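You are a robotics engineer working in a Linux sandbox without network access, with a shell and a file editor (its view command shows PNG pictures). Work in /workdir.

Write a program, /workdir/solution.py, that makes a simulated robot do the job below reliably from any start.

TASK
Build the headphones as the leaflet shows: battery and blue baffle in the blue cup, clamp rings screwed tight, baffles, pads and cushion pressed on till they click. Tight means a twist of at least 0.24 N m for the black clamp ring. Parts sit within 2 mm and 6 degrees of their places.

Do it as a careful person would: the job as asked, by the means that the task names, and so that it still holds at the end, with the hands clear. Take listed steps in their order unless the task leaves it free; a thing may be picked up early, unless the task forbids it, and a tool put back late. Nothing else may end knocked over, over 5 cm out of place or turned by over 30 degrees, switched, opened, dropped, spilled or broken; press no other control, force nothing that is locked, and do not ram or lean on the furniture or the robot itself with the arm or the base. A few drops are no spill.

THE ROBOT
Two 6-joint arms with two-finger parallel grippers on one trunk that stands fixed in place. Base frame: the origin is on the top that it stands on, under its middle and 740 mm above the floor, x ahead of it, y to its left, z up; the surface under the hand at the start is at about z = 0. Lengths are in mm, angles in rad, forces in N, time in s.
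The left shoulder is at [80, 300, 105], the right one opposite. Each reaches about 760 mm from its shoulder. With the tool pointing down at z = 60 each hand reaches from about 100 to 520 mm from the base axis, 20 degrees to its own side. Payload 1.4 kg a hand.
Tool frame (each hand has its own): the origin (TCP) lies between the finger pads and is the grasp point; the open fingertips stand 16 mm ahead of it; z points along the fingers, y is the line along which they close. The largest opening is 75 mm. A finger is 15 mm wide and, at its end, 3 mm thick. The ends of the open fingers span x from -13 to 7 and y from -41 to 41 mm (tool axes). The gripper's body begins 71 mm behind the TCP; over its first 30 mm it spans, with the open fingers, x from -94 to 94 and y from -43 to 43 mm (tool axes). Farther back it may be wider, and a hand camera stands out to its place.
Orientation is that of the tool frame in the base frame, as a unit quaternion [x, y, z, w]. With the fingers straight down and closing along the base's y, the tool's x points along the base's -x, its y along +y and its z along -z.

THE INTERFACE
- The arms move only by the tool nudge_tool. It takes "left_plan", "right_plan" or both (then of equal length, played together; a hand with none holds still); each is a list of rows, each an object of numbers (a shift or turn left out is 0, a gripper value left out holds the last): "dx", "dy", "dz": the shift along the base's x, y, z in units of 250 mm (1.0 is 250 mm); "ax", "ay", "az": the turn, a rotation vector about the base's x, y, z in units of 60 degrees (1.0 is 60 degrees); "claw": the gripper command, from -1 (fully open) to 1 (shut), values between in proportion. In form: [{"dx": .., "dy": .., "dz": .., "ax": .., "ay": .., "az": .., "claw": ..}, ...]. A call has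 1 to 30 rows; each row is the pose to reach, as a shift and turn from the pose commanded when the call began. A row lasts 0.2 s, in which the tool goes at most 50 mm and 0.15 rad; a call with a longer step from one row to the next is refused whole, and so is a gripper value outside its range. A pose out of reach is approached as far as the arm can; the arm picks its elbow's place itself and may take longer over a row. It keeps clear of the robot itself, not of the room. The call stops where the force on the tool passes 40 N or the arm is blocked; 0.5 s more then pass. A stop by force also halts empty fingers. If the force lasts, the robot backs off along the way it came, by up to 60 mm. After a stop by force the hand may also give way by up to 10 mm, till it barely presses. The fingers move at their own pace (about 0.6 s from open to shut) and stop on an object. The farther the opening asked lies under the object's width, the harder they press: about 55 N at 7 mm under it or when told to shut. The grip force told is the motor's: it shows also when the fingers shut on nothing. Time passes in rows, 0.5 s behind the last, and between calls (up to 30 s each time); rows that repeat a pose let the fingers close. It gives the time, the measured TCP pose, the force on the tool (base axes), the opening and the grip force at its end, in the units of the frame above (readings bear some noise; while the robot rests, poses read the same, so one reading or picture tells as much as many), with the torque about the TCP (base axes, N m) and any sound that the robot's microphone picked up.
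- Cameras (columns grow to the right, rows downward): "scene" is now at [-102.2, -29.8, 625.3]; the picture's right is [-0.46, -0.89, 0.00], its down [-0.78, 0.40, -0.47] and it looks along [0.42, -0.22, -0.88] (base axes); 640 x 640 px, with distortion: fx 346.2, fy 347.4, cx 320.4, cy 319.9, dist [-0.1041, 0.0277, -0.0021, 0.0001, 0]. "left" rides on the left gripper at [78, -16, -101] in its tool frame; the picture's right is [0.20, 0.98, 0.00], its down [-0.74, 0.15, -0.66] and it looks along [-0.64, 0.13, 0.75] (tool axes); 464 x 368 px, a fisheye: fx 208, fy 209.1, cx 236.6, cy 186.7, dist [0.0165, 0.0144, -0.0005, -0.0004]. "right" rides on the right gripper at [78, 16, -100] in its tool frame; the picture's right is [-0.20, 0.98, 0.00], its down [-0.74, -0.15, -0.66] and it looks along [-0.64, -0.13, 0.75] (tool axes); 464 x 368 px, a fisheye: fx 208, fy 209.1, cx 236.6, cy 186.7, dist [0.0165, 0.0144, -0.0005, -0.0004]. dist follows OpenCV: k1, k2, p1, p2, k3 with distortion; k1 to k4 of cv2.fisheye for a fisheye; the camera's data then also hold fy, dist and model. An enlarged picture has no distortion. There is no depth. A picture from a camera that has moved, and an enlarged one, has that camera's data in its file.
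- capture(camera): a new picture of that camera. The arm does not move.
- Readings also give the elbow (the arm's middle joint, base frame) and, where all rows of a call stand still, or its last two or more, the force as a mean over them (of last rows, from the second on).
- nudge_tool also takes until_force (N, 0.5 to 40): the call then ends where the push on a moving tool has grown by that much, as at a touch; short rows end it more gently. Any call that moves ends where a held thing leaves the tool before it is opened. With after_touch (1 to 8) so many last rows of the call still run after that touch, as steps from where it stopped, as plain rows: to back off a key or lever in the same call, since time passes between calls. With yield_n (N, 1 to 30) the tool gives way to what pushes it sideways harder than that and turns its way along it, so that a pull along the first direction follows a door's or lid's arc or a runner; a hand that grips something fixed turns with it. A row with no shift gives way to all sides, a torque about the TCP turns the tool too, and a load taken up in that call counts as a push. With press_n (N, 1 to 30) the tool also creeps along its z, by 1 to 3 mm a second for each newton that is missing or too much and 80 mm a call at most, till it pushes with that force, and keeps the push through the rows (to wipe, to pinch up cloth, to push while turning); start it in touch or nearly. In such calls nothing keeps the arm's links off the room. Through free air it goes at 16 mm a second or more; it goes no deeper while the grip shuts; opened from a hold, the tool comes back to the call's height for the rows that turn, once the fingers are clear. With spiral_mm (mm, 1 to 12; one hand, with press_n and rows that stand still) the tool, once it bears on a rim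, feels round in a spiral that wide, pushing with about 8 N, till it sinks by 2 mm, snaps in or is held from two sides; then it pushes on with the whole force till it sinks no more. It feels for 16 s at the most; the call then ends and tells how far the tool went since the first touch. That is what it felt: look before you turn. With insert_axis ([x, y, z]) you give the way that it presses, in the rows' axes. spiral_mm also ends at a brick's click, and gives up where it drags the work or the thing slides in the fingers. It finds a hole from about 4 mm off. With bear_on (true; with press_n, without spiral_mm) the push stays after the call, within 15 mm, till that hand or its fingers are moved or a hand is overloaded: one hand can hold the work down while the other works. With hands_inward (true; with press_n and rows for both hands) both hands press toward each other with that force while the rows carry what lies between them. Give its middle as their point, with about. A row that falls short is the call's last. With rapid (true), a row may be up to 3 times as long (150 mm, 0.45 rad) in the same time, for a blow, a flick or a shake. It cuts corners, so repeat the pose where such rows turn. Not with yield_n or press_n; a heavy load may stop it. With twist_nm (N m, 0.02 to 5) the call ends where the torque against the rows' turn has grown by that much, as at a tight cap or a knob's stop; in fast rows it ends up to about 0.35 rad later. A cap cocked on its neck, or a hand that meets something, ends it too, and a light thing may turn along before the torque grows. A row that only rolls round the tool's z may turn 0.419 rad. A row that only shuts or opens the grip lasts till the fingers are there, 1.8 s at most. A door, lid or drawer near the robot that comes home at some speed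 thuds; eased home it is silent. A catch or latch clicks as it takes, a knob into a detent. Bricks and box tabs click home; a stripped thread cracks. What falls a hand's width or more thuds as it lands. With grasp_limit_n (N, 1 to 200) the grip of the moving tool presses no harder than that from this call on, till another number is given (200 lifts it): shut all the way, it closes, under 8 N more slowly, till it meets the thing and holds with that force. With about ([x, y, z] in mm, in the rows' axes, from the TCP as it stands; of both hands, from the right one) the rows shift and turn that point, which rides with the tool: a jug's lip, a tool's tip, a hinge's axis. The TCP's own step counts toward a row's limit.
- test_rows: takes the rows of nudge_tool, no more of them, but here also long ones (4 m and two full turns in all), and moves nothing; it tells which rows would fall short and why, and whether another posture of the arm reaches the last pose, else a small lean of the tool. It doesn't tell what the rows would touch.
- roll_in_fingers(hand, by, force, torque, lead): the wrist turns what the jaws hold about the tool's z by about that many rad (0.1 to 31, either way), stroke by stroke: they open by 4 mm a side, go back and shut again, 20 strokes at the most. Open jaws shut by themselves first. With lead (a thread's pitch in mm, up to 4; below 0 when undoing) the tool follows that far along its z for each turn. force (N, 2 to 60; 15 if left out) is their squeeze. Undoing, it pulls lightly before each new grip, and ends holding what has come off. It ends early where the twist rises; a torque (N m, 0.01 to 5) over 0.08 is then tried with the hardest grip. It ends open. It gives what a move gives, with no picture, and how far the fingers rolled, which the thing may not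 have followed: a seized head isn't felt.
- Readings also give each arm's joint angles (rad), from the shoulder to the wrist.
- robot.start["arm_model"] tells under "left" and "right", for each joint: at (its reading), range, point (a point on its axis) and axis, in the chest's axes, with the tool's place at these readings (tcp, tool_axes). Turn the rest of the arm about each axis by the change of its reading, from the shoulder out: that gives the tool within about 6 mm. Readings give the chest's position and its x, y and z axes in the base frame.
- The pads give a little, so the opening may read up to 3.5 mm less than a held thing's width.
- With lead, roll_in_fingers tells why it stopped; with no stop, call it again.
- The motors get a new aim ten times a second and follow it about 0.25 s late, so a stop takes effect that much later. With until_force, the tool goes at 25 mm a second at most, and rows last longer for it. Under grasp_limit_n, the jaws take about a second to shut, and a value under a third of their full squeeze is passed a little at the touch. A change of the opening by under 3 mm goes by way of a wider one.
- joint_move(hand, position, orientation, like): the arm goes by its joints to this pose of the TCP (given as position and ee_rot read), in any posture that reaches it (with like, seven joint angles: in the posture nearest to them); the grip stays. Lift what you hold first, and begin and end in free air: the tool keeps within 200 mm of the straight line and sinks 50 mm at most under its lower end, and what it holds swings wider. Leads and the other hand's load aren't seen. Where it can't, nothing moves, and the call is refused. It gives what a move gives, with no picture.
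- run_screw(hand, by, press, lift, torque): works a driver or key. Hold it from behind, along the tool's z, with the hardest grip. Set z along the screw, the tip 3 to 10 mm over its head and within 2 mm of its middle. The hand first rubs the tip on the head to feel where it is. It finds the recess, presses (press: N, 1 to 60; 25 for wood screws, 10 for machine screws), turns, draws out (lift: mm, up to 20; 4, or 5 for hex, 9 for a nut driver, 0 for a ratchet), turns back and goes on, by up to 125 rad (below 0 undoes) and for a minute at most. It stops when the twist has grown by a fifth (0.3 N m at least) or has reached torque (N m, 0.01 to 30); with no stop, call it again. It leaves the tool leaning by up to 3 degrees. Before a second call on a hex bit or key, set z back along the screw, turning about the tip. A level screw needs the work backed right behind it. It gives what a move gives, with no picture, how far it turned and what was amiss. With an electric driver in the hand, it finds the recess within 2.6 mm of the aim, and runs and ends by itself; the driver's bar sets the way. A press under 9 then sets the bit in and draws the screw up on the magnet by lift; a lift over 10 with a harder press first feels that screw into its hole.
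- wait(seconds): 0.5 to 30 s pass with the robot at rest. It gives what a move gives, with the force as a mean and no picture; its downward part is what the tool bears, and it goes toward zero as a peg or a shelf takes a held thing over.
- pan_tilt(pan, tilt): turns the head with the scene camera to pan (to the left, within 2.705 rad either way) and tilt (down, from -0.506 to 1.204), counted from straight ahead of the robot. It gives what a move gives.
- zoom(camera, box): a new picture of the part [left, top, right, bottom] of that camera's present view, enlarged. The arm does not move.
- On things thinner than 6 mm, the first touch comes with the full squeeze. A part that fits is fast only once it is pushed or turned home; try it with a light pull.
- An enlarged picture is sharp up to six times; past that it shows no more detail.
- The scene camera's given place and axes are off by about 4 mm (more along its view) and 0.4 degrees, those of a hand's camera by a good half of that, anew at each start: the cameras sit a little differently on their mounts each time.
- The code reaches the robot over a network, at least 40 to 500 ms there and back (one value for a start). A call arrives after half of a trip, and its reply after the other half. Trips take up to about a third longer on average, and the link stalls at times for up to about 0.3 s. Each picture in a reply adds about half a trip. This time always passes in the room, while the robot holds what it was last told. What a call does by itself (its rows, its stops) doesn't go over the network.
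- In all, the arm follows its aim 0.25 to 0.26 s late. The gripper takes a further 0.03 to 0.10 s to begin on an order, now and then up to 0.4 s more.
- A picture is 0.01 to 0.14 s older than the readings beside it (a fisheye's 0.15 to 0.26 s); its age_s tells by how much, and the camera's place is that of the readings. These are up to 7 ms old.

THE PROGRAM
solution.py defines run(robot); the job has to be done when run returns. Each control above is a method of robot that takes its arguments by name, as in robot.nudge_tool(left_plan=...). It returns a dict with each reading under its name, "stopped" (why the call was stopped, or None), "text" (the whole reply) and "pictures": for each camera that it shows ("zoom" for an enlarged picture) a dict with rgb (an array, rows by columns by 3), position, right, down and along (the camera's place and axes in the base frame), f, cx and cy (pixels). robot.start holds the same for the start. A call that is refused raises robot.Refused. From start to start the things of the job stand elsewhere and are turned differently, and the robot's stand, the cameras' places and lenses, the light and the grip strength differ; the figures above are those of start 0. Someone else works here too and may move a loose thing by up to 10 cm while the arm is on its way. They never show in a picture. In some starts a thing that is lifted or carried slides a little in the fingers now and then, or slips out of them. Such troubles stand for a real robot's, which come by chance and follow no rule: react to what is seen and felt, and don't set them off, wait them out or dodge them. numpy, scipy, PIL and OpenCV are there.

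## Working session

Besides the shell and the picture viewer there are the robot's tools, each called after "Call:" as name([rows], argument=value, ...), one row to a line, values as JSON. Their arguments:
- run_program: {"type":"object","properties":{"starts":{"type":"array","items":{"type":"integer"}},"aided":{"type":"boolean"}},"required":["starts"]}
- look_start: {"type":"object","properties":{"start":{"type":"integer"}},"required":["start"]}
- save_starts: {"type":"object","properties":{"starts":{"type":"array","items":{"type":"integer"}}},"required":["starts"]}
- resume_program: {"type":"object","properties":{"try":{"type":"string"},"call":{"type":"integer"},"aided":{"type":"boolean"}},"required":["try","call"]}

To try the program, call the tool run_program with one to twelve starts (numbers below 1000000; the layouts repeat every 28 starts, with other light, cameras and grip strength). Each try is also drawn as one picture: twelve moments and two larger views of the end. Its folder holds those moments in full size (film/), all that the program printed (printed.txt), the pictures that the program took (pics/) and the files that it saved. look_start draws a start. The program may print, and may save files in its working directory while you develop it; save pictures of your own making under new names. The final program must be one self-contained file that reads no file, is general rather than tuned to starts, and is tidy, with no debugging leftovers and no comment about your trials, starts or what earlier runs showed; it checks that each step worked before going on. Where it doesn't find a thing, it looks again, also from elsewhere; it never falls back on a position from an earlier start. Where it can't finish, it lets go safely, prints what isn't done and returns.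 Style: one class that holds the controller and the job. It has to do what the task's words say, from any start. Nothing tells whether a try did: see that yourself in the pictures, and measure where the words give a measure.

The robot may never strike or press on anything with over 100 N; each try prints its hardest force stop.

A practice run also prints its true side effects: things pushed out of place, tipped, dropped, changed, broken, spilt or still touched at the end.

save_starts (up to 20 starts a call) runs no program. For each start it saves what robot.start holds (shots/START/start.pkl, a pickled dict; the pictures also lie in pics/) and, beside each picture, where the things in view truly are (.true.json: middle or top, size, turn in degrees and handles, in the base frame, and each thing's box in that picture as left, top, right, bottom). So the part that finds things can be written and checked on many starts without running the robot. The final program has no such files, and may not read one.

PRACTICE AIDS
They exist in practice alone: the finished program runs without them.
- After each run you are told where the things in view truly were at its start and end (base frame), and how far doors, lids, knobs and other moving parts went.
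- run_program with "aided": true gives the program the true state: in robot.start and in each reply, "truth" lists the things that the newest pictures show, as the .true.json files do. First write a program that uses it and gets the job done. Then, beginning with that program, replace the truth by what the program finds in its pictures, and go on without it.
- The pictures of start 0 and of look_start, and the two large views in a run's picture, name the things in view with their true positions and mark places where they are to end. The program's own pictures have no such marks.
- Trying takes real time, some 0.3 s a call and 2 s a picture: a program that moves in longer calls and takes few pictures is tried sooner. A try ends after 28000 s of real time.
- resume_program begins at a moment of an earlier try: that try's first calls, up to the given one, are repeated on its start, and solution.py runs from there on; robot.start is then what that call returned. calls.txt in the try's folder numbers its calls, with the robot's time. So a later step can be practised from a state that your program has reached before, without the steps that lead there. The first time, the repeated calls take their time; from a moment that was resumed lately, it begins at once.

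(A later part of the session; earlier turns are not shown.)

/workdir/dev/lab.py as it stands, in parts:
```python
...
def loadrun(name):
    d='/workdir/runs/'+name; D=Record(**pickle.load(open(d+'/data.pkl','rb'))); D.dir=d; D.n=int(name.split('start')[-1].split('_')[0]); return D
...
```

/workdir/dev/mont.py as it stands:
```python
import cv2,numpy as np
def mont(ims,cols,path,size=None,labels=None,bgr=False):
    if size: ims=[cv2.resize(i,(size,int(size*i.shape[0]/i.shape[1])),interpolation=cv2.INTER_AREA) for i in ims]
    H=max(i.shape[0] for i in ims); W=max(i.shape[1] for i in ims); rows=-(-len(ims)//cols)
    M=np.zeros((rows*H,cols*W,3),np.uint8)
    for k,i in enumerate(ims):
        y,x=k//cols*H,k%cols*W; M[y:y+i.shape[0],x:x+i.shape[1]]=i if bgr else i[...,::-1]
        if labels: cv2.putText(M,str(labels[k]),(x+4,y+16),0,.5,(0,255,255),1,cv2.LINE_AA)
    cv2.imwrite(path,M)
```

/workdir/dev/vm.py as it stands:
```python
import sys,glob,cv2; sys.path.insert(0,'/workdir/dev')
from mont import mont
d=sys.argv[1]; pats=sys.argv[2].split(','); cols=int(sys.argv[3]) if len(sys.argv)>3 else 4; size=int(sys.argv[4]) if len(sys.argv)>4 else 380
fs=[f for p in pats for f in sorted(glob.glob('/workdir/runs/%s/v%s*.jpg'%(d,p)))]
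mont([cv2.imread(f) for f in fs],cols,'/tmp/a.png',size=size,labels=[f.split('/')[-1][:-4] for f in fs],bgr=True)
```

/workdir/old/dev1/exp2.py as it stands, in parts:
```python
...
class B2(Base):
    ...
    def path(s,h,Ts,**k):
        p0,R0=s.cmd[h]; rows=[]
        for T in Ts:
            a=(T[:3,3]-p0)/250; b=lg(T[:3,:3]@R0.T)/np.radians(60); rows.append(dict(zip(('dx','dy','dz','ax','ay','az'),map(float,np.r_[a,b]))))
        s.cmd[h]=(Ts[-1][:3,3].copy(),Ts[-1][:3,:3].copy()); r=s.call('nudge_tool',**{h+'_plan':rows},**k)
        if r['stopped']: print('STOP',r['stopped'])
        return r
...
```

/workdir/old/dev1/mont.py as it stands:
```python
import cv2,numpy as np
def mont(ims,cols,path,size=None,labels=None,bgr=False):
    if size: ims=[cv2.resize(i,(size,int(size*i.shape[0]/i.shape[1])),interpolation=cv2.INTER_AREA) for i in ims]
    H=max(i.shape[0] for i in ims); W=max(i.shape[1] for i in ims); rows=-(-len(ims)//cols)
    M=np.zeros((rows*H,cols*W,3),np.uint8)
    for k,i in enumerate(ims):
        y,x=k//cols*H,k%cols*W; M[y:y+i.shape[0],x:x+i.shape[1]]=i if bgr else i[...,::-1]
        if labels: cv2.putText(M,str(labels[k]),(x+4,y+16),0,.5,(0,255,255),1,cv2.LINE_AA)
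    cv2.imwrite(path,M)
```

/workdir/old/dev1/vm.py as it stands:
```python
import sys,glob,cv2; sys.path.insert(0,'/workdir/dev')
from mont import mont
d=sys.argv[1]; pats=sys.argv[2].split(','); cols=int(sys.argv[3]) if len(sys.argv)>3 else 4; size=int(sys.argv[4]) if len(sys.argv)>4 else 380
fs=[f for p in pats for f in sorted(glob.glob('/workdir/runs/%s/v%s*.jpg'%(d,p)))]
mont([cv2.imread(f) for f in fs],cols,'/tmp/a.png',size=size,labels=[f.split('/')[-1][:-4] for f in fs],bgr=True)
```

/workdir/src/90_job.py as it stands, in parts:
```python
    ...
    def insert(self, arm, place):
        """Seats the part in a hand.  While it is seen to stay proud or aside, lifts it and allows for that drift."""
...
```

View /tmp/a.png

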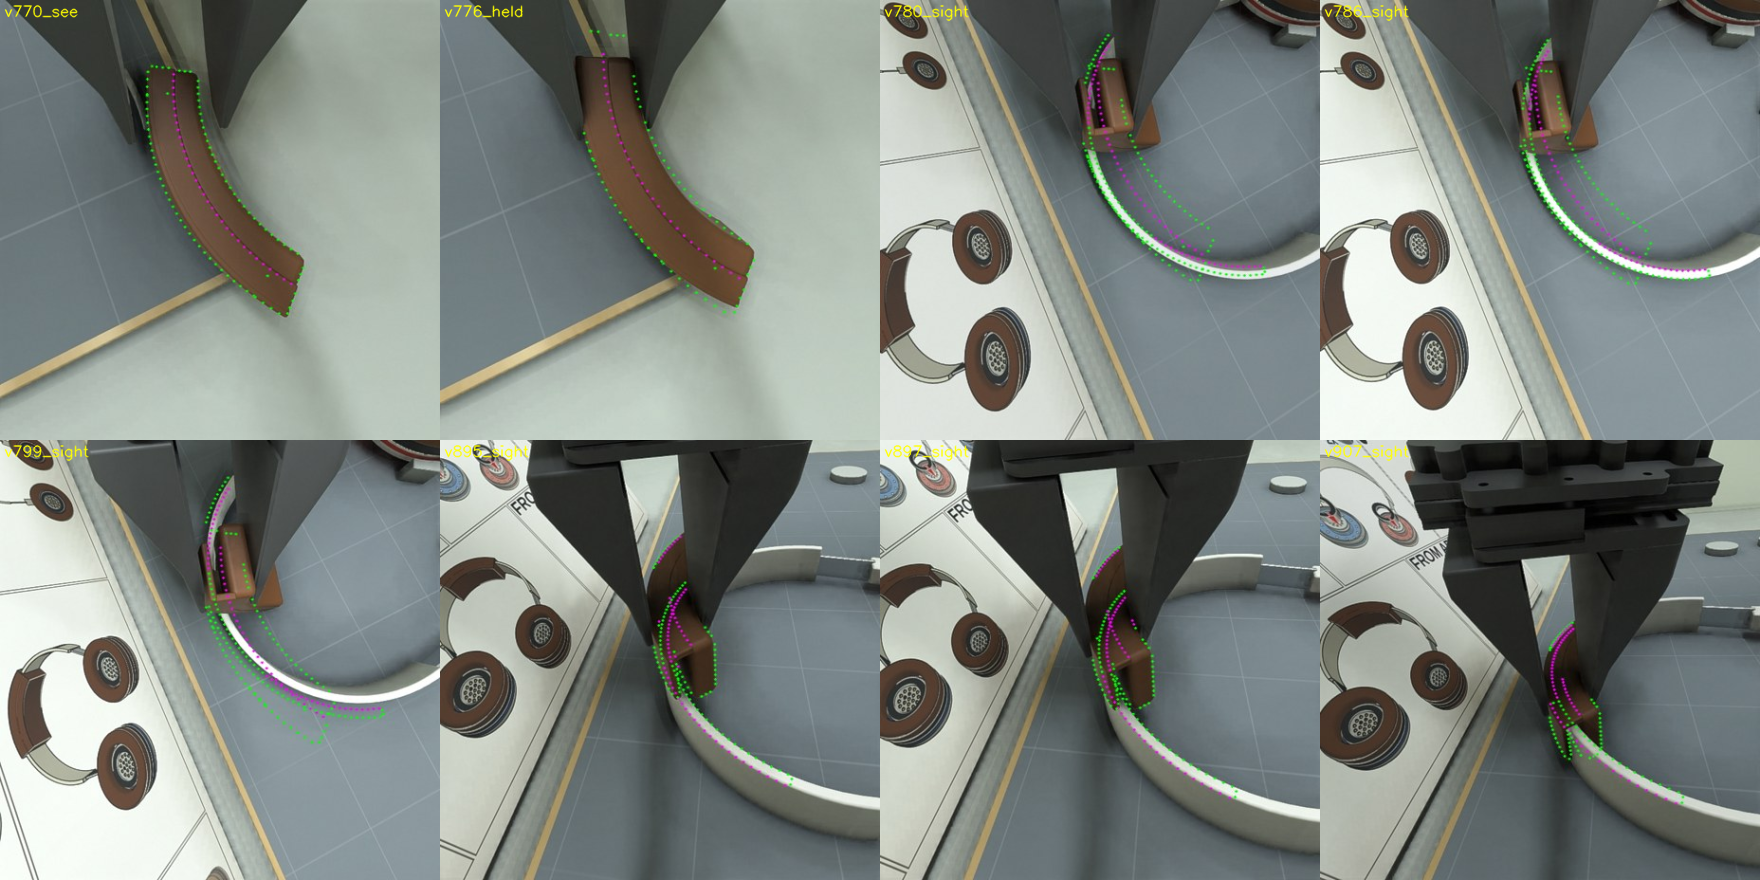

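```bash
cd /workdir; for s in 36 41 46 47 48 53; do echo "== $s"; dev/lg 028_start$s 'XXXX' 150 | awk '/STEP assemble pad red/{exit} 1' | grep 'SETBACK\|SLID\|False\|FAILED\|survey\|! ' | grep -v 'snap\|stroke\|torque grew' ; dev/lg 028_start$s 'XXXX' 150 | awk '/STEP/{if(n)printf "%s:%d ", n, c; n=$5; c=0} / off /{c++} END{print ""}'; done
```

```text
== 36
[46 60] survey 7 views; missing {} []
[92 142] SLID [-0 -0.1 0 0.2 -0.2 -0 ]
[515 833] fix blue False 0.42 [0 0 0.] 0.0 F [-1.5 0.9 0.9]
cpu:0 battery:3 module:4 felt:3 felt:4 blue:2 red:2 driver:3 driver:3 grille:3 grille:3 ring:3 red:0 ring:3 blue:0 pad:2 pad:2 cushion:4 
== 41
[58 101] ! test right hand would fall short: row 11, 12 (row 11: the arm would meet the other arm; short by 16.0 mm and 0.035 rad; no clear posture re
[62 110] survey 10 views; missing {} [('module', 1.26)]
[162 270] SLID [0.4 -0.1 -0.8 0.2 0.1 0 ]
[344 554] ! nudge_tool None {'heard': 'pop'}
[554 916] fix blue False 0.64 [0 0 0.] 0.0 F [-2.3 -0.9 0.2]
cpu:0 battery:3 module:5 felt:3 felt:3 blue:2 red:2 driver:3 driver:3 grille:3 grille:3 ring:3 red:0 ring:3 blue:0 pad:2 pad:0 
== 46
[57 97] ! nudge_tool None {'right hand out of reach, approached as far as the arm can': 'row 16 (row 16: the arm would meet the other arm; short by 5.
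[63 112] survey 11 views; missing {'module': 1} []
[79 134] SLID [0.7 0.2 0.1 0.7 0.4 0.1]
[111 179] ! test left hand would fall short: row 11, 12, 13 (row 11: the arm would meet the other arm; short by 45.0 mm and 0.07 rad; no clear posture
[123 212] ! test right hand would fall short: row 2 (row 2: the arm would meet the other arm; short by 4.0 mm and 0.017 rad; another posture of the ar
[141 252] survey 16 views; missing {} [('module', 1.19)]
[148 267] see FAILED module [282.12 176.27 13.31] []
[148 267] SETBACK the module is not where it was ['approach', 'approach', 'see']
[211 388] survey 18 views; missing {} []
[265 487] ! test left hand would fall short: row 11 (row 11: the arm would meet the robot's body; short by 6.0 mm and 0.0 rad; no clear posture reache
[266 487] ! test right hand would fall short: row 11, 12 (row 11: the arm would meet the robot's body; short by 10.0 mm and 0.035 rad; another posture
[267 487] ! test right hand would fall short: row 7, 8, 9, 10, 11, 12, 13 (row 7: the arm would meet the robot's body; short by 5.0 mm and 0.017 rad; 
[268 487] ! test right hand would fall short: row 12, 13 (row 12: the arm would meet the robot's body; short by 7.0 mm and 0.017 rad; another posture 
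[269 487] ! test right hand would fall short: row 4, 5, 6, 7, 8, 9, 10, 11 (row 4: the arm would meet the robot's body; short by 50.0 mm and 0.122 rad
[279 504] SETBACK the felt is not in the fingers ['pick', 'pick']
[286 517] ! test right hand would fall short: row 13 (row 13: the arm would meet the robot's body; short by 34.0 mm and 0.0 rad; another posture of th
[287 517] ! test right hand would fall short: row 6, 7, 8, 9, 10, 11 (row 6: the arm would meet the robot's body; short by 12.0 mm and 0.07 rad; anoth
[288 517] ! test right hand would fall short: row 11 (row 11: the arm would meet the robot's body; short by 34.0 mm and 0.0 rad; another posture of th
[289 517] ! test right hand would fall short: row 4, 5, 6, 7, 8, 9, 10, 11, 12 (row 4: the arm would meet the robot's body; short by 7.0 mm and 0.017 
[290 517] ! test left hand would fall short: row 14 (row 14: the arm would meet the robot's body; short by 12.0 mm and 0.0 rad; no clear posture reach
[394 699] SETBACK the driver has moved ['pick']
[412 728] SLID [-0 -0.2 -1.7 -2.1 -0.8 -0.5]
[414 729] SLID [0.7 0.3 -0.9 -0.3 0.7 -0.1]
[438 781] EXAMINE driver False 0.57 [-1.3 1 -0.1 2.4 3.6 0 ] [([286, -168, 44], 5)]
[441 784] EXAMINE driver False 0.45 [-2 1.5 1.2 3.4 4.8 -0 ] [([286, -168, 44], 5)]
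[449 793] SETBACK the driver is not in the fingers ['pick', 'pick']
[737 1307] fix blue False 0.66 [0 0 0.] 0.0 F [-0.2 -0.2 1 ]
cpu:0 battery:3 module:3 felt:3 felt:3 blue:2 red:2 driver:3 driver:7 grille:3 grille:4 ring:3 red:0 ring:3 blue:0 pad:2 pad:2 cushion:28 
== 47
[15 18] fingers left False [0 0 0.] 0.55
[63 89] survey 11 views; missing {} []
[81 120] SLID [-0.1 -0.1 0 -0 -1.1 -0 ]
[88 136] SLID [-0.2 -0 0.3 -0.4 0.7 -0.2]
[93 142] EXAMINE battery False 0.65 [-0.1 1.7 -1.8 -1.6 -0.6 -0.3] [([288, -169, 20], 0)]
[139 204] SLID [0.3 0 -0.4 -0.1 -0.7 -0 ]
[163 239] SLID [0.2 -0.1 -0.5 0.5 -0.8 0 ]
[168 251] SLID [-1.6 -0.9 0.4 -0 6.6 -0.1]
[452 736] ! nudge_tool None {'heard': 'pop'}
[554 915] fix blue False 0.00 [0 0 0.] 0.0 F [-0.7 -1.5 0.6]
cpu:0 battery:4 module:3 felt:4 felt:6 blue:2 red:2 driver:3 driver:3 grille:6 grille:3 ring:3 red:0 ring:3 blue:0 pad:2 pad:2 cushion:2 
== 48
[28 45] fingers right False [0 0 0.] 0.57
[55 100] ! nudge_tool None {'right hand out of reach, approached as far as the arm can': 'row 19 (row 19: the arm would meet the other arm; short by 1
[65 118] ! test right hand would fall short: row 10, 11, 12 (row 10: the arm would meet the other arm; short by 23.0 mm and 0.052 rad; no clear postur
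[76 154] survey 11 views; missing {'module': 1} []
[118 230] ! nudge_tool None {'right hand out of reach, approached as far as the arm can': 'row 19 (row 19: the arm would meet the other arm; short by 
[146 294] survey 14 views; missing {} [('module', 1.33)]
[598 1087] fix blue False 0.00 [0 0 0.] 0.0 F [-1 0.5 0.2]
cpu:0 battery:3 module:3 felt:3 felt:3 blue:2 red:2 driver:4 driver:3 grille:3 grille:3 ring:3 red:0 ring:3 blue:0 pad:2 pad:2 cushion:2 
== 53
[60 108] survey 10 views; missing {'module': 1} []
[126 227] ! test right hand would fall short: row 12, 13 (row 12: the arm would meet the other arm; short by 15.0 mm and 0.035 rad; no clear posture r
[127 227] ! test right hand would fall short: row 10, 11, 12, 13 (row 10: the arm would meet the other arm; short by 11.0 mm and 0.017 rad; no clear p
[133 240] survey 15 views; missing {} []
[140 258] see FAILED module [143.35 43.81 5.01] [([74, 28, 5], 0)]
[140 258] SETBACK the module is not where it was ['approach', 'approach', 'see']
[156 281] SLID [-0.5 -0.1 0.6 0.4 0.2 0.2]
[290 509] SLID [-1 -0.2 0.8 -0.2 2.9 0.1]
[398 688] ! nudge_tool None {'heard': 'pop'}
[506 892] ! nudge_tool None {'heard': 'pop'}
cpu:0 battery:3 module:4 felt:3 felt:3 blue:2 red:2 driver:3 driver:3 grille:3 grille:4 ring:3 red:0 ring:3 blue:0 pad:2 pad:2 
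```

```bash
cd /workdir; dev/lg 028_start41 'XXXX' 150 | awk '/STEP assemble pad blue/{f=1} f' | head -26;  dev/lg 028_start53 'XXXX' 150 | awk '/STEP assemble pad red/{f=1} f' | head -18
```

```text
[533 887] STEP assemble pad blue cpu 39
[536 890] see pad left 0.76 [-2.1 0.6 -0 -0.1 -0.1 -0 ] tilt 0 dz 0.0
[536 890] option left cost 0.9 pick 0.0 pitch 0.00 at [441 264 27.] stop None
[538 891] see pad left 0.74 [0.6 0.2 -0.1 -0 -0 -0 ] tilt 0 dz -0.1
[542 896] held 0.74 [-0.9 0.8 0.4 -0.1 -0.1 0.2] 16.4
[545 900] fix blue True 0.70 [0.8 0.4 0.2] 0.2 F [-2.1 -0.9 0.1]
[545 900] off [-1.3 1.6 16.9 0.4 0.5 0 ]
[547 901] fix blue True 0.68 [0.7 0.1 0 ] 0.1 F [-2.3 -0.9 0.2]
[547 901] off [-1.3 0.2 12.8 0.3 0.2 -0 ]
[549 912] ! nudge_tool None {'heard': 'snap'}
[554 916] fix blue False 0.64 [0 0 0.] 0.0 F [-2.3 -0.9 0.2]
[554 916] EXAMINE pad True 0.61 [0.3 0 0.8 0.2 -0.2 0 ] [([287, 130, 53], 0)]
[555 918] STEP assemble pad red cpu 41
[561 932] see pad right 0.74 [-3.5 -2.1 -1.8 -0 0 -0 ] tilt 0 dz -1.9
[561 932] option right cost 1.2 pick 0.2 pitch 0.00 at [440 -120 27.] stop None
[563 933] see pad right 0.73 [0 0.2 -1.7 0.1 -0 -0 ] tilt 0 dz -1.6
[567 938] held 0.60 [-0.9 1.1 -0.9 -0.4 0.8 -0 ] 16.4
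[570 940] fix red False 0.41 [0 0 0.] 0.0 F [-2.3 -0.9 0.2]
[570 940] SETBACK the place of the pad is not to be made out ['insert', 'sight']
[573 942] fix red False 0.33 [0 0 0.] 0.0 F [-2.3 -0.9 0.2]
[573 942] SETBACK the place of the pad is not to be made out ['insert', 'sight']
[576 944] fix red False 0.12 [0 0 0.] 0.0 F [-2.3 -0.9 0.2]
[576 944] SETBACK the place of the pad is not to be made out ['insert', 'sight']
[579 945] fix red False 0.11 [0 0 0.] 0.0 F [-2.3 -0.9 0.2]
[579 945] SETBACK the place of the pad is not to be made out ['insert', 'sight']
[582 947] fix red False 0.12 [0 0 0.] 0.0 F [-2.3 -0.9 0.2]
[602 1069] STEP assemble pad red cpu 73
[607 1081] see pad right 0.66 [-1.3 -1.6 -0.3 0 0.2 0 ] tilt 0 dz -0.3
[607 1081] option right cost 2.6 pick 1.0 pitch 0.20 at [432 -5 27.] stop None
[609 1082] see pad right 0.64 [0.6 -0.6 -0.2 -0.1 -0.1 0 ] tilt 0 dz -0.2
[615 1090] held 0.53 [-0.6 0.4 -3.6 0.6 0.2 -0.1] 18.2
[618 1093] fix red True 0.79 [-1.2 0.8 -0 ] 0.4 F [-1.6 0.5 0.7]
[618 1093] off [-3.8 -1 15.7 -0.6 0.2 0 ]
[620 1095] fix red True 0.40 [-0.5 1 0.6] 0.0 F [-1.5 0.4 0.8]
[620 1095] off [-1 -2 10 -0.5 0.4 0 ]
[621 1102] ! nudge_tool None {'heard': 'snap'}
[627 1112] fix red False 0.18 [0 0 0.] 0.0 F [-1.5 0.4 0.8]
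[627 1112] EXAMINE pad False 0.52 [-1.5 -2.5 0.9 0.1 0.2 0 ] [([286, 97, 53], 0)]
[633 1128] fix red False 0.93 [0 0 0.] 0.0 F [-1.5 0.4 0.8]
[633 1128] EXAMINE pad False 0.10 [-1.6 -3.2 2 0.2 -0.1 -0 ] [([286, 97, 53], 0)]
[636 1131] see pad left 0.79 [1 1 0 -0.2 0 -0 ] tilt 0 dz 27.9
[636 1131] option left cost 2.1 pick 1.0 pitch 0.20 at [288 101 55.] stop None
[638 1132] see pad left 0.75 [-0.4 -0 -0.5 0 0.1 -0 ] tilt 0 dz 27.4
[643 1139] held 0.65 [0.5 0.7 0.1 -0.3 -0 0.1] 16.6
```

```bash
cd /workdir; python3 - <<'E'
import sys,glob,cv2; sys.path.insert(0,'dev')
from mont import mont
fs=[]
for d,ps in (('028_start41',['547_sight','554_fix','570_sight','573_sight']),('028_start53',['618_sight','620_sight','627_fix','633_fix'])):
    fs+=['/workdir/runs/%s/v%s.jpg'%(d,p) for p in ps]
mont([cv2.imread(f) for f in fs],4,'/tmp/a.png',size=440,labels=[f.split('/')[-1][:-4] for f in fs],bgr=True)
E
```

```text
(no output)
```

View /tmp/a.png

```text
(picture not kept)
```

```bash
cd /workdir; dev/lg 028_start46 'XXXX' 170 | awk '/STEP assemble driver blue/{f=1} /STEP assemble grille/{exit} f' | head -70; dev/lg 028_start46 'XXXX' 170 | awk '/STEP assemble driver red/{f=1} /STEP assemble driver blue/{exit} f' | head -70
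```

```text
[388 688] STEP assemble driver blue cpu 63
[392 698] see driver right 0.51 [-2.6 7.4 3.3 6 0.6 -0.1] tilt 6 dz 2.1
[392 698] option right cost 4.1 pick 3.0 pitch 0.20 at [275 151 21.] stop None
[394 699] see driver right 0.57 [3.3 -2.4 -3.2 -7.3 -8.6 -0.6] tilt 7 dz -3.6
[394 699] SETBACK the driver has moved ['pick']
[401 714] see driver right 0.70 [-0.5 -0.7 5.5 3.5 7.5 0.2] tilt 2 dz 7.0
[401 714] option right cost 4.0 pick 2.9 pitch 0.20 at [278 148 20.] stop None
[403 716] see driver right 0.72 [0.2 -0.4 4.1 -1.6 -0.5 0 ] tilt 0 dz 4.6
[409 723] held 0.47 [1.4 -0.2 1 1.8 -0.7 0.5] 38.0
[412 728] SLID [-0 -0.2 -1.7 -2.1 -0.8 -0.5]
[412 728] fix blue True 0.89 [2.2 0.9 -0.8] 0.6 F [-1.3 -0.1 0.6]
[412 728] off [0.4 0.1 11.8 2 -0 0 ]
[414 729] SLID [0.7 0.3 -0.9 -0.3 0.7 -0.1]
[414 729] fix blue True 0.90 [0.2 -1.3 -0.2] 0.1 F [-1.4 0.1 0.6]
[414 729] off [-0.1 -1.5 10.4 0.7 0.7 -0 ]
[417 738] fix blue True 0.90 [0.3 0.1 -0.1] 0.1 F [-1.5 0.1 0.6]
[417 738] off [-0.2 0.7 1.6 0.1 -0 0 ]
[421 747] fix blue True 0.90 [-0.5 0.4 -0.2] 0.0 F [-1.2 -0.2 0.6]
[421 747] off [-0.6 -0.6 1.6 -0 0 0 ]
[425 756] fix blue True 0.91 [-0 -0.2 0 ] 0.0 F [-1.2 -0 0.6]
[425 756] off [-0.5 -0.7 1.7 0.1 0.2 -0 ]
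[429 766] fix blue True 0.91 [0.3 -0.4 0.1] 0.1 F [-1.5 0.3 0.6]
[429 766] off [-0.2 -0.4 1.8 0 0.4 -0 ]
[433 776] fix blue True 0.90 [-0.4 0.5 -0.2] 0.0 F [-1.2 -0.1 0.6]
[433 776] off [-0.8 0.8 1.7 0.2 0.4 0 ]
[438 781] fix blue True 0.94 [0.7 -0.9 -1 ] 0.2 F [-1.5 0.3 0.6]
[438 781] EXAMINE driver False 0.57 [-1.3 1 -0.1 2.4 3.6 0 ] [([286, -168, 44], 5)]
[441 784] fix blue True 0.94 [-2 -0.9 -0.2] 0.2 F [-1 0.6 0.5]
[441 784] EXAMINE driver False 0.45 [-2 1.5 1.2 3.4 4.8 -0 ] [([286, -168, 44], 5)]
[444 788] see driver right 0.33 [-0.9 1.1 2.3 -0.1 -2.5 -0.1] tilt 4 dz 26.0
[444 788] option right cost 2.0 pick 0.9 pitch 0.20 at [285 -170 47.] stop None
[446 790] see driver right 0.30 [-0.4 1.6 -0.3 -0.1 0.3 0 ] tilt 4 dz 25.7
[449 793] SETBACK the driver is not in the fingers ['pick', 'pick']
[455 800] fix blue True 0.74 [-2.1 -2 -0.1] 0.2 F [-0.5 1 0.4]
[455 800] EXAMINE driver True 0.93 [-0.1 0.2 -0 0 0 0 ] [([289, -167, 43], 0)]
[364 650] STEP assemble driver red cpu 62
[367 656] see driver right 0.88 [-0.3 -3.3 3.4 -3.3 1.2 0 ] tilt 0 dz 4.2
[367 656] option right cost 0.9 pick 0.1 pitch 0.00 at [134 -495 8.] stop None
[369 658] see driver right 0.95 [1 0.1 4.4 -0 0 -0 ] tilt 0 dz 4.4
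[374 664] held 0.79 [-0.7 0.2 1.2 -0.5 -1.1 0.1] 37.9
[377 670] fix red True 0.91 [0.5 -0.2 0.3] 0.2 F [-0.6 -0.6 0.1]
[377 670] off [0.5 -0.3 14.9 -0.3 0.2 -0 ]
[379 672] fix red True 0.89 [-0.2 0.3 0.2] 0.1 F [-0.6 -0.7 0.1]
[379 672] off [0.6 -0 10.4 -0.1 0 0 ]
[382 680] fix red True 0.93 [0 -0.2 0.5] 0.1 F [-0.6 -0.6 0.1]
[382 680] off [0.1 0.2 0.3 -0 0.1 0 ]
[387 686] fix red True 0.95 [-0 -0.5 -0.4] 0.1 F [-0.5 -0.4 0.1]
[387 686] EXAMINE driver True 1.00 [0.3 0.1 0 -0 0 -0 ] [([288, -301, 43], 0)]
```

```bash
cd /workdir; rm -f /tmp/a.png; python3 dev/vm.py 028_start46 392,394,403,409,412,417,438_exam,446 4 440; python3 - <<'E'
import sys; sys.path.insert(0,'dev')
from lab import *
D=loadrun('028_start46')
for m in D.views:
    if 770<=m['i']<=1000:
        print(m['i'],[(t['name'][:9],t['centre'],t['yaw'],t['tilt']) for t in m['truth'] if 'cushion' in t['name'] or 'frame' in t['name'] or 'pad' in t['name'] or 'band' in t['name']])
E
```

```text
770 [('brown ear', [287.0, -170.0, 53.0], -31.0, 0), ('brown ear', [291.0, -302.0, 53.0], 1.0, 0), ('headband ', [499.0, -598.0, 28.0], 94.0, 0)]
776 [('brown ear', [287.0, -170.0, 53.0], -31.0, 0), ('brown ear', [291.0, -302.0, 53.0], 1.0, 0), ('headband ', [503.0, -594.0, 35.0], 103.0, 18)]
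780 [('brown ear', [286.0, -170.0, 53.0], -31.0, 0), ('brown ear', [292.0, -302.0, 53.0], 1.0, 0), ('headband ', [452.0, -258.0, 57.0], -16.0, 90)]
783 [('brown ear', [286.0, -170.0, 53.0], -31.0, 0), ('brown ear', [292.0, -302.0, 53.0], 1.0, 0), ('headband ', [452.0, -257.0, 57.0], -16.0, 90)]
786 [('brown ear', [286.0, -170.0, 53.0], -31.0, 0), ('brown ear', [292.0, -302.0, 53.0], 1.0, 0), ('headband ', [452.0, -257.0, 57.0], -16.0, 90)]
788 [('brown ear', [286.0, -170.0, 53.0], -31.0, 0), ('brown ear', [292.0, -302.0, 53.0], 1.0, 0), ('headband ', [453.0, -256.0, 58.0], -16.0, 90)]
799 [('brown ear', [287.0, -170.0, 53.0], -31.0, 0), ('brown ear', [292.0, -302.0, 53.0], 1.0, 0), ('headband ', [458.0, -244.0, 58.0], -27.0, 86)]
811 [('brown ear', [287.0, -170.0, 53.0], -31.0, 0), ('brown ear', [292.0, -302.0, 53.0], 1.0, 0), ('headband ', [458.0, -242.0, 57.0], -29.0, 85)]
823 [('brown ear', [287.0, -170.0, 53.0], -31.0, 0), ('brown ear', [292.0, -302.0, 53.0], 1.0, 0), ('headband ', [458.0, -239.0, 57.0], -28.0, 86)]
835 [('brown ear', [287.0, -170.0, 53.0], -31.0, 0), ('brown ear', [292.0, -302.0, 53.0], 1.0, 0), ('headband ', [458.0, -239.0, 57.0], -28.0, 86)]
847 [('brown ear', [287.0, -170.0, 53.0], -31.0, 0), ('brown ear', [292.0, -302.0, 53.0], 1.0, 0), ('headband ', [458.0, -238.0, 57.0], -28.0, 86)]
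851 [('brown ear', [292.0, -168.0, 53.0], -35.0, 0), ('brown ear', [287.0, -300.0, 53.0], -3.0, 0), ('headband ', [447.0, -405.0, 54.0], -72.0, 60)]
859 [('brown ear', [292.0, -168.0, 53.0], -35.0, 0), ('brown ear', [287.0, -300.0, 53.0], -3.0, 0), ('headband ', [469.0, -430.0, 27.0], -90.0, 90)]
860 [('brown ear', [292.0, -168.0, 53.0], -35.0, 0), ('brown ear', [287.0, -300.0, 53.0], -3.0, 0), ('headband ', [469.0, -430.0, 27.0], -90.0, 90)]
863 [('brown ear', [292.0, -168.0, 53.0], -35.0, 0), ('brown ear', [287.0, -300.0, 53.0], -3.0, 0), ('headband ', [469.0, -430.0, 27.0], -90.0, 90)]
867 [('brown ear', [292.0, -168.0, 53.0], -35.0, 0), ('brown ear', [287.0, -300.0, 53.0], -3.0, 0), ('headband ', [469.0, -430.0, 27.0], -90.0, 90)]
869 [('brown ear', [292.0, -168.0, 53.0], -35.0, 0), ('brown ear', [287.0, -300.0, 53.0], -3.0, 0), ('headband ', [469.0, -430.0, 27.0], -90.0, 90)]
874 [('brown ear', [292.0, -168.0, 53.0], -35.0, 0), ('brown ear', [287.0, -300.0, 53.0], -3.0, 0), ('headband ', [469.0, -430.0, 48.0], -90.0, 90)]
877 [('brown ear', [292.0, -168.0, 53.0], -35.0, 0), ('brown ear', [287.0, -300.0, 53.0], -3.0, 0), ('headband ', [349.0, -502.0, 35.0], -43.0, 42), ('headphone', [359.0, -237.0, 28.0], -92.0, 0)]
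886 [('brown ear', [292.0, -168.0, 53.0], -35.0, 0), ('brown ear', [287.0, -300.0, 53.0], -3.0, 0), ('headband ', [353.0, -497.0, 28.0], -45.0, 44), ('headphone', [359.0, -237.0, 28.0], -92.0, 0)]
888 [('brown ear', [292.0, -168.0, 53.0], -35.0, 0), ('brown ear', [287.0, -300.0, 53.0], -3.0, 0), ('headband ', [353.0, -497.0, 28.0], -45.0, 44), ('headphone', [359.0, -237.0, 28.0], -92.0, 0)]
892 [('brown ear', [292.0, -168.0, 53.0], -35.0, 0), ('brown ear', [287.0, -300.0, 53.0], -3.0, 0), ('headband ', [354.0, -497.0, 48.0], -44.0, 49), ('headphone', [359.0, -237.0, 28.0], -92.0, 0)]
895 [('brown ear', [292.0, -168.0, 53.0], -35.0, 0), ('brown ear', [287.0, -300.0, 53.0], -3.0, 0), ('headband ', [461.0, -229.0, 59.0], -87.0, 2)]
897 [('brown ear', [292.0, -168.0, 53.0], -35.0, 0), ('brown ear', [287.0, -300.0, 53.0], -3.0, 0), ('headband ', [462.0, -232.0, 54.0], -87.0, 2)]
907 [('brown ear', [292.0, -168.0, 53.0], -35.0, 0), ('brown ear', [287.0, -300.0, 53.0], -3.0, 0), ('headband ', [463.0, -235.0, 28.0], -87.0, 1)]
918 [('brown ear', [292.0, -168.0, 53.0], -35.0, 0), ('brown ear', [287.0, -300.0, 53.0], -3.0, 0), ('headband ', [463.0, -234.0, 28.0], -87.0, 1)]
929 [('brown ear', [292.0, -168.0, 53.0], -35.0, 0), ('brown ear', [287.0, -300.0, 53.0], -3.0, 0), ('headband ', [464.0, -232.0, 55.0], -87.0, 3)]
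940 [('brown ear', [292.0, -168.0, 53.0], -35.0, 0), ('brown ear', [287.0, -300.0, 53.0], -3.0, 0), ('headband ', [457.0, -234.0, 48.0], -88.0, 0)]
951 [('brown ear', [292.0, -168.0, 53.0], -35.0, 0), ('brown ear', [287.0, -300.0, 53.0], -3.0, 0), ('headband ', [464.0, -229.0, 55.0], -88.0, 1)]
955 [('brown ear', [292.0, -168.0, 53.0], -35.0, 0), ('brown ear', [287.0, -300.0, 53.0], -3.0, 0), ('headband ', [453.0, -393.0, 44.0], -30.0, 1)]
963 [('brown ear', [292.0, -168.0, 53.0], -35.0, 0), ('brown ear', [287.0, -300.0, 53.0], -3.0, 0), ('headband ', [453.0, -393.0, 28.0], -29.0, 0)]
965 [('brown ear', [292.0, -168.0, 53.0], -35.0, 0), ('brown ear', [287.0, -300.0, 53.0], -3.0, 0), ('headband ', [453.0, -393.0, 28.0], -29.0, 0)]
970 [('brown ear', [292.0, -168.0, 53.0], -35.0, 0), ('brown ear', [287.0, -300.0, 53.0], -3.0, 0), ('headband ', [455.0, -393.0, 48.0], -26.0, 1)]
973 [('brown ear', [292.0, -168.0, 53.0], -35.0, 0), ('brown ear', [287.0, -300.0, 53.0], -3.0, 0), ('headband ', [459.0, -232.0, 55.0], -87.0, 2)]
975 [('brown ear', [292.0, -168.0, 53.0], -35.0, 0), ('brown ear', [287.0, -300.0, 53.0], -3.0, 0), ('headband ', [464.0, -231.0, 56.0], -87.0, 2)]
985 [('brown ear', [292.0, -168.0, 53.0], -35.0, 0), ('brown ear', [287.0, -300.0, 53.0], -3.0, 0), ('headband ', [464.0, -234.0, 28.0], -87.0, 1)]
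996 [('brown ear', [292.0, -168.0, 53.0], -34.0, 0), ('brown ear', [289.0, -300.0, 53.0], -2.0, 0), ('headband ', [464.0, -232.0, 28.0], -86.0, 0)]
```

View /tmp/a.png

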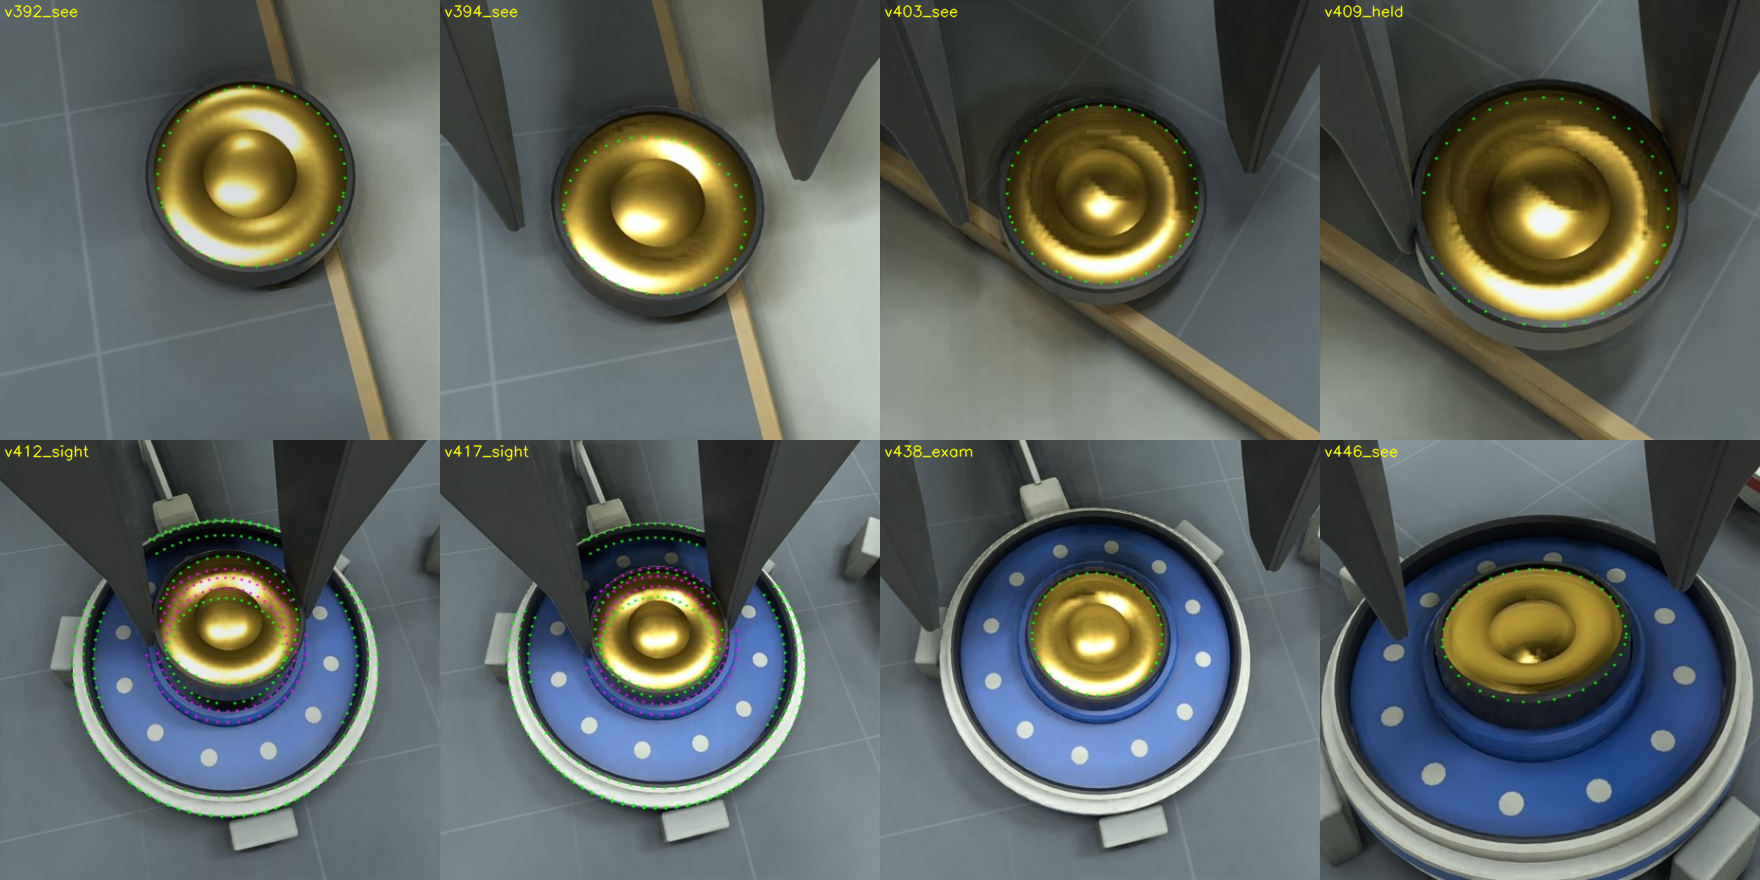

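```bash
cd /workdir; for s in 41 47 53; do echo == $s; dev/lg 028_start$s ' fix ' 150 | grep -B3 -A4 "'pop'"; done; python3 - <<'E'
import sys; sys.path.insert(0,'dev')
from lab import *
for s in (36,41,46,47,48,53):
    D=loadrun('028_start%d'%s); out={}
    for m in D.views:
        for col in 'red','blue':
            b=[t for t in m['truth'] if t['name'].startswith(col+' baffle')]
            if not b: continue
            r=[t for t in m['truth'] if 'clamp' in t['name'] and norm(np.array(t['centre'][:2])-b[0]['centre'][:2])<5 and t['centre'][2]<48]
            if r:
                v=int((r[0]['yaw']-b[0]['yaw'])%360)
                if not out.get(col) or out[col][-1][1]!=v: out.setdefault(col,[]).append((m['i'],v))
    print(s,out)
E
```

```text
== 41
[337 535] held 0.79 [0.6 0 -0.9 0.1 -0.1 -0.2] 51.8
[340 540] off [-0 0.2 24.6 -0 -0.2 0 ]
[342 542] off [0.5 -1.8 18 -0.1 -0.1 -0 ]
[344 554] ! nudge_tool None {'heard': 'pop'}
[345 554] off [0.2 -0.2 3.2 -0 0 -0 ]
[350 559] EXAMINE ring True 0.66 [0.1 -0.5 3.4 -0 0 -0 ] [([288, -3, 50], 0)]
[351 561] STEP screw red cpu 33
[361 580] ring left 52.8 [('red ba', [288, -3, 39], -33), ('black ', [288, -3, 49], -46)]
== 47
[445 717] held 0.80 [-1.8 -0 -1.7 0.2 -0.4 0 ] 52.7
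[448 722] off [1.1 2.3 24.2 -0 -0.4 0 ]
[450 723] off [-0.4 0.4 18.8 0 -0.3 -0 ]
[452 736] ! nudge_tool None {'heard': 'pop'}
[453 736] off [0.1 0 4.1 -0.1 -0.2 0 ]
[458 741] EXAMINE ring True 0.60 [0.5 -1 3.4 -0.1 -0.1 0 ] [([286, -171, 51], 0)]
[459 743] STEP screw blue cpu 36
[469 764] ring right 53.0 [('blue b', [286, -170, 39], -105), ('black ', [286, -170, 49], -68)]
== 53
[391 669] held 0.83 [0.3 0.1 -0.2 0.1 0.2 0 ] 52.1
[394 673] off [0.2 0.1 26.8 0 -0.1 -0 ]
[396 675] off [-0.6 -0.6 17.2 -0.3 0.2 -0 ]
[398 688] ! nudge_tool None {'heard': 'pop'}
[399 688] off [-0.3 -0.4 3.4 0 -0.2 0 ]
[404 694] EXAMINE ring True 0.70 [-0.4 -0.4 3.4 -0 0 -0 ] [([288, 99, 50], 0)]
[405 696] STEP screw red cpu 65
[414 713] ring left 52.9 [('red ba', [288, 99, 40], -172), ('black ', [288, 99, 50], -92)]
--
[499 873] held 0.74 [1.5 -0 0.4 0.2 0.3 -0.3] 52.9
[502 877] off [0.6 -2.1 24.8 -0.4 -0.2 0 ]
[504 879] off [-1.8 0.6 17 0.3 0.6 0 ]
[506 892] ! nudge_tool None {'heard': 'pop'}
[507 892] off [-0.3 -0.3 3.3 -0.1 0.1 0 ]
[512 898] EXAMINE ring True 0.73 [-0.3 -0.3 3.4 -0 0 -0 ] [([287, 231, 50], 0)]
[513 900] STEP screw blue cpu 69
[520 910] ring left 52.7 [('blue b', [287, 231, 40], -120), ('black ', [287, 231, 50], 105)]
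36 {'red': [(365, 207), (375, 65), (385, 51), (418, 50), (455, 51), (497, 50), (542, 51)], 'blue': [(465, 120), (475, 339), (485, 326), (497, 325)]}
41 {'red': [(392, 115), (402, 334), (411, 317), (420, 314), (444, 313), (513, 312), (522, 313)], 'blue': [(504, 239), (513, 97), (522, 82), (536, 81)]}
46 {'red': [(570, 334), (579, 193), (589, 178), (598, 175), (608, 173), (625, 170), (678, 171), (695, 170), (703, 171), (940, 172), (996, 171), (1033, 172), (1097, 171)], 'blue': [(686, 226), (695, 84), (703, 70), (780, 69), (851, 70), (1097, 69), (1108, 70)]}
47 {'red': [(403, 285), (412, 145), (421, 128), (437, 126), (511, 127), (521, 126), (606, 127)], 'blue': [(502, 165), (511, 22), (521, 9), (535, 7), (606, 6)]}
48 {'red': [(445, 132), (455, 350), (464, 336), (481, 335), (497, 336)], 'blue': [(544, 25), (554, 244), (564, 230), (578, 229)]}
53 {'red': [(443, 207), (452, 65), (461, 45), (469, 44), (491, 43), (525, 44), (542, 43), (627, 44)], 'blue': [(550, 352), (560, 212), (569, 193), (581, 192)]}
```

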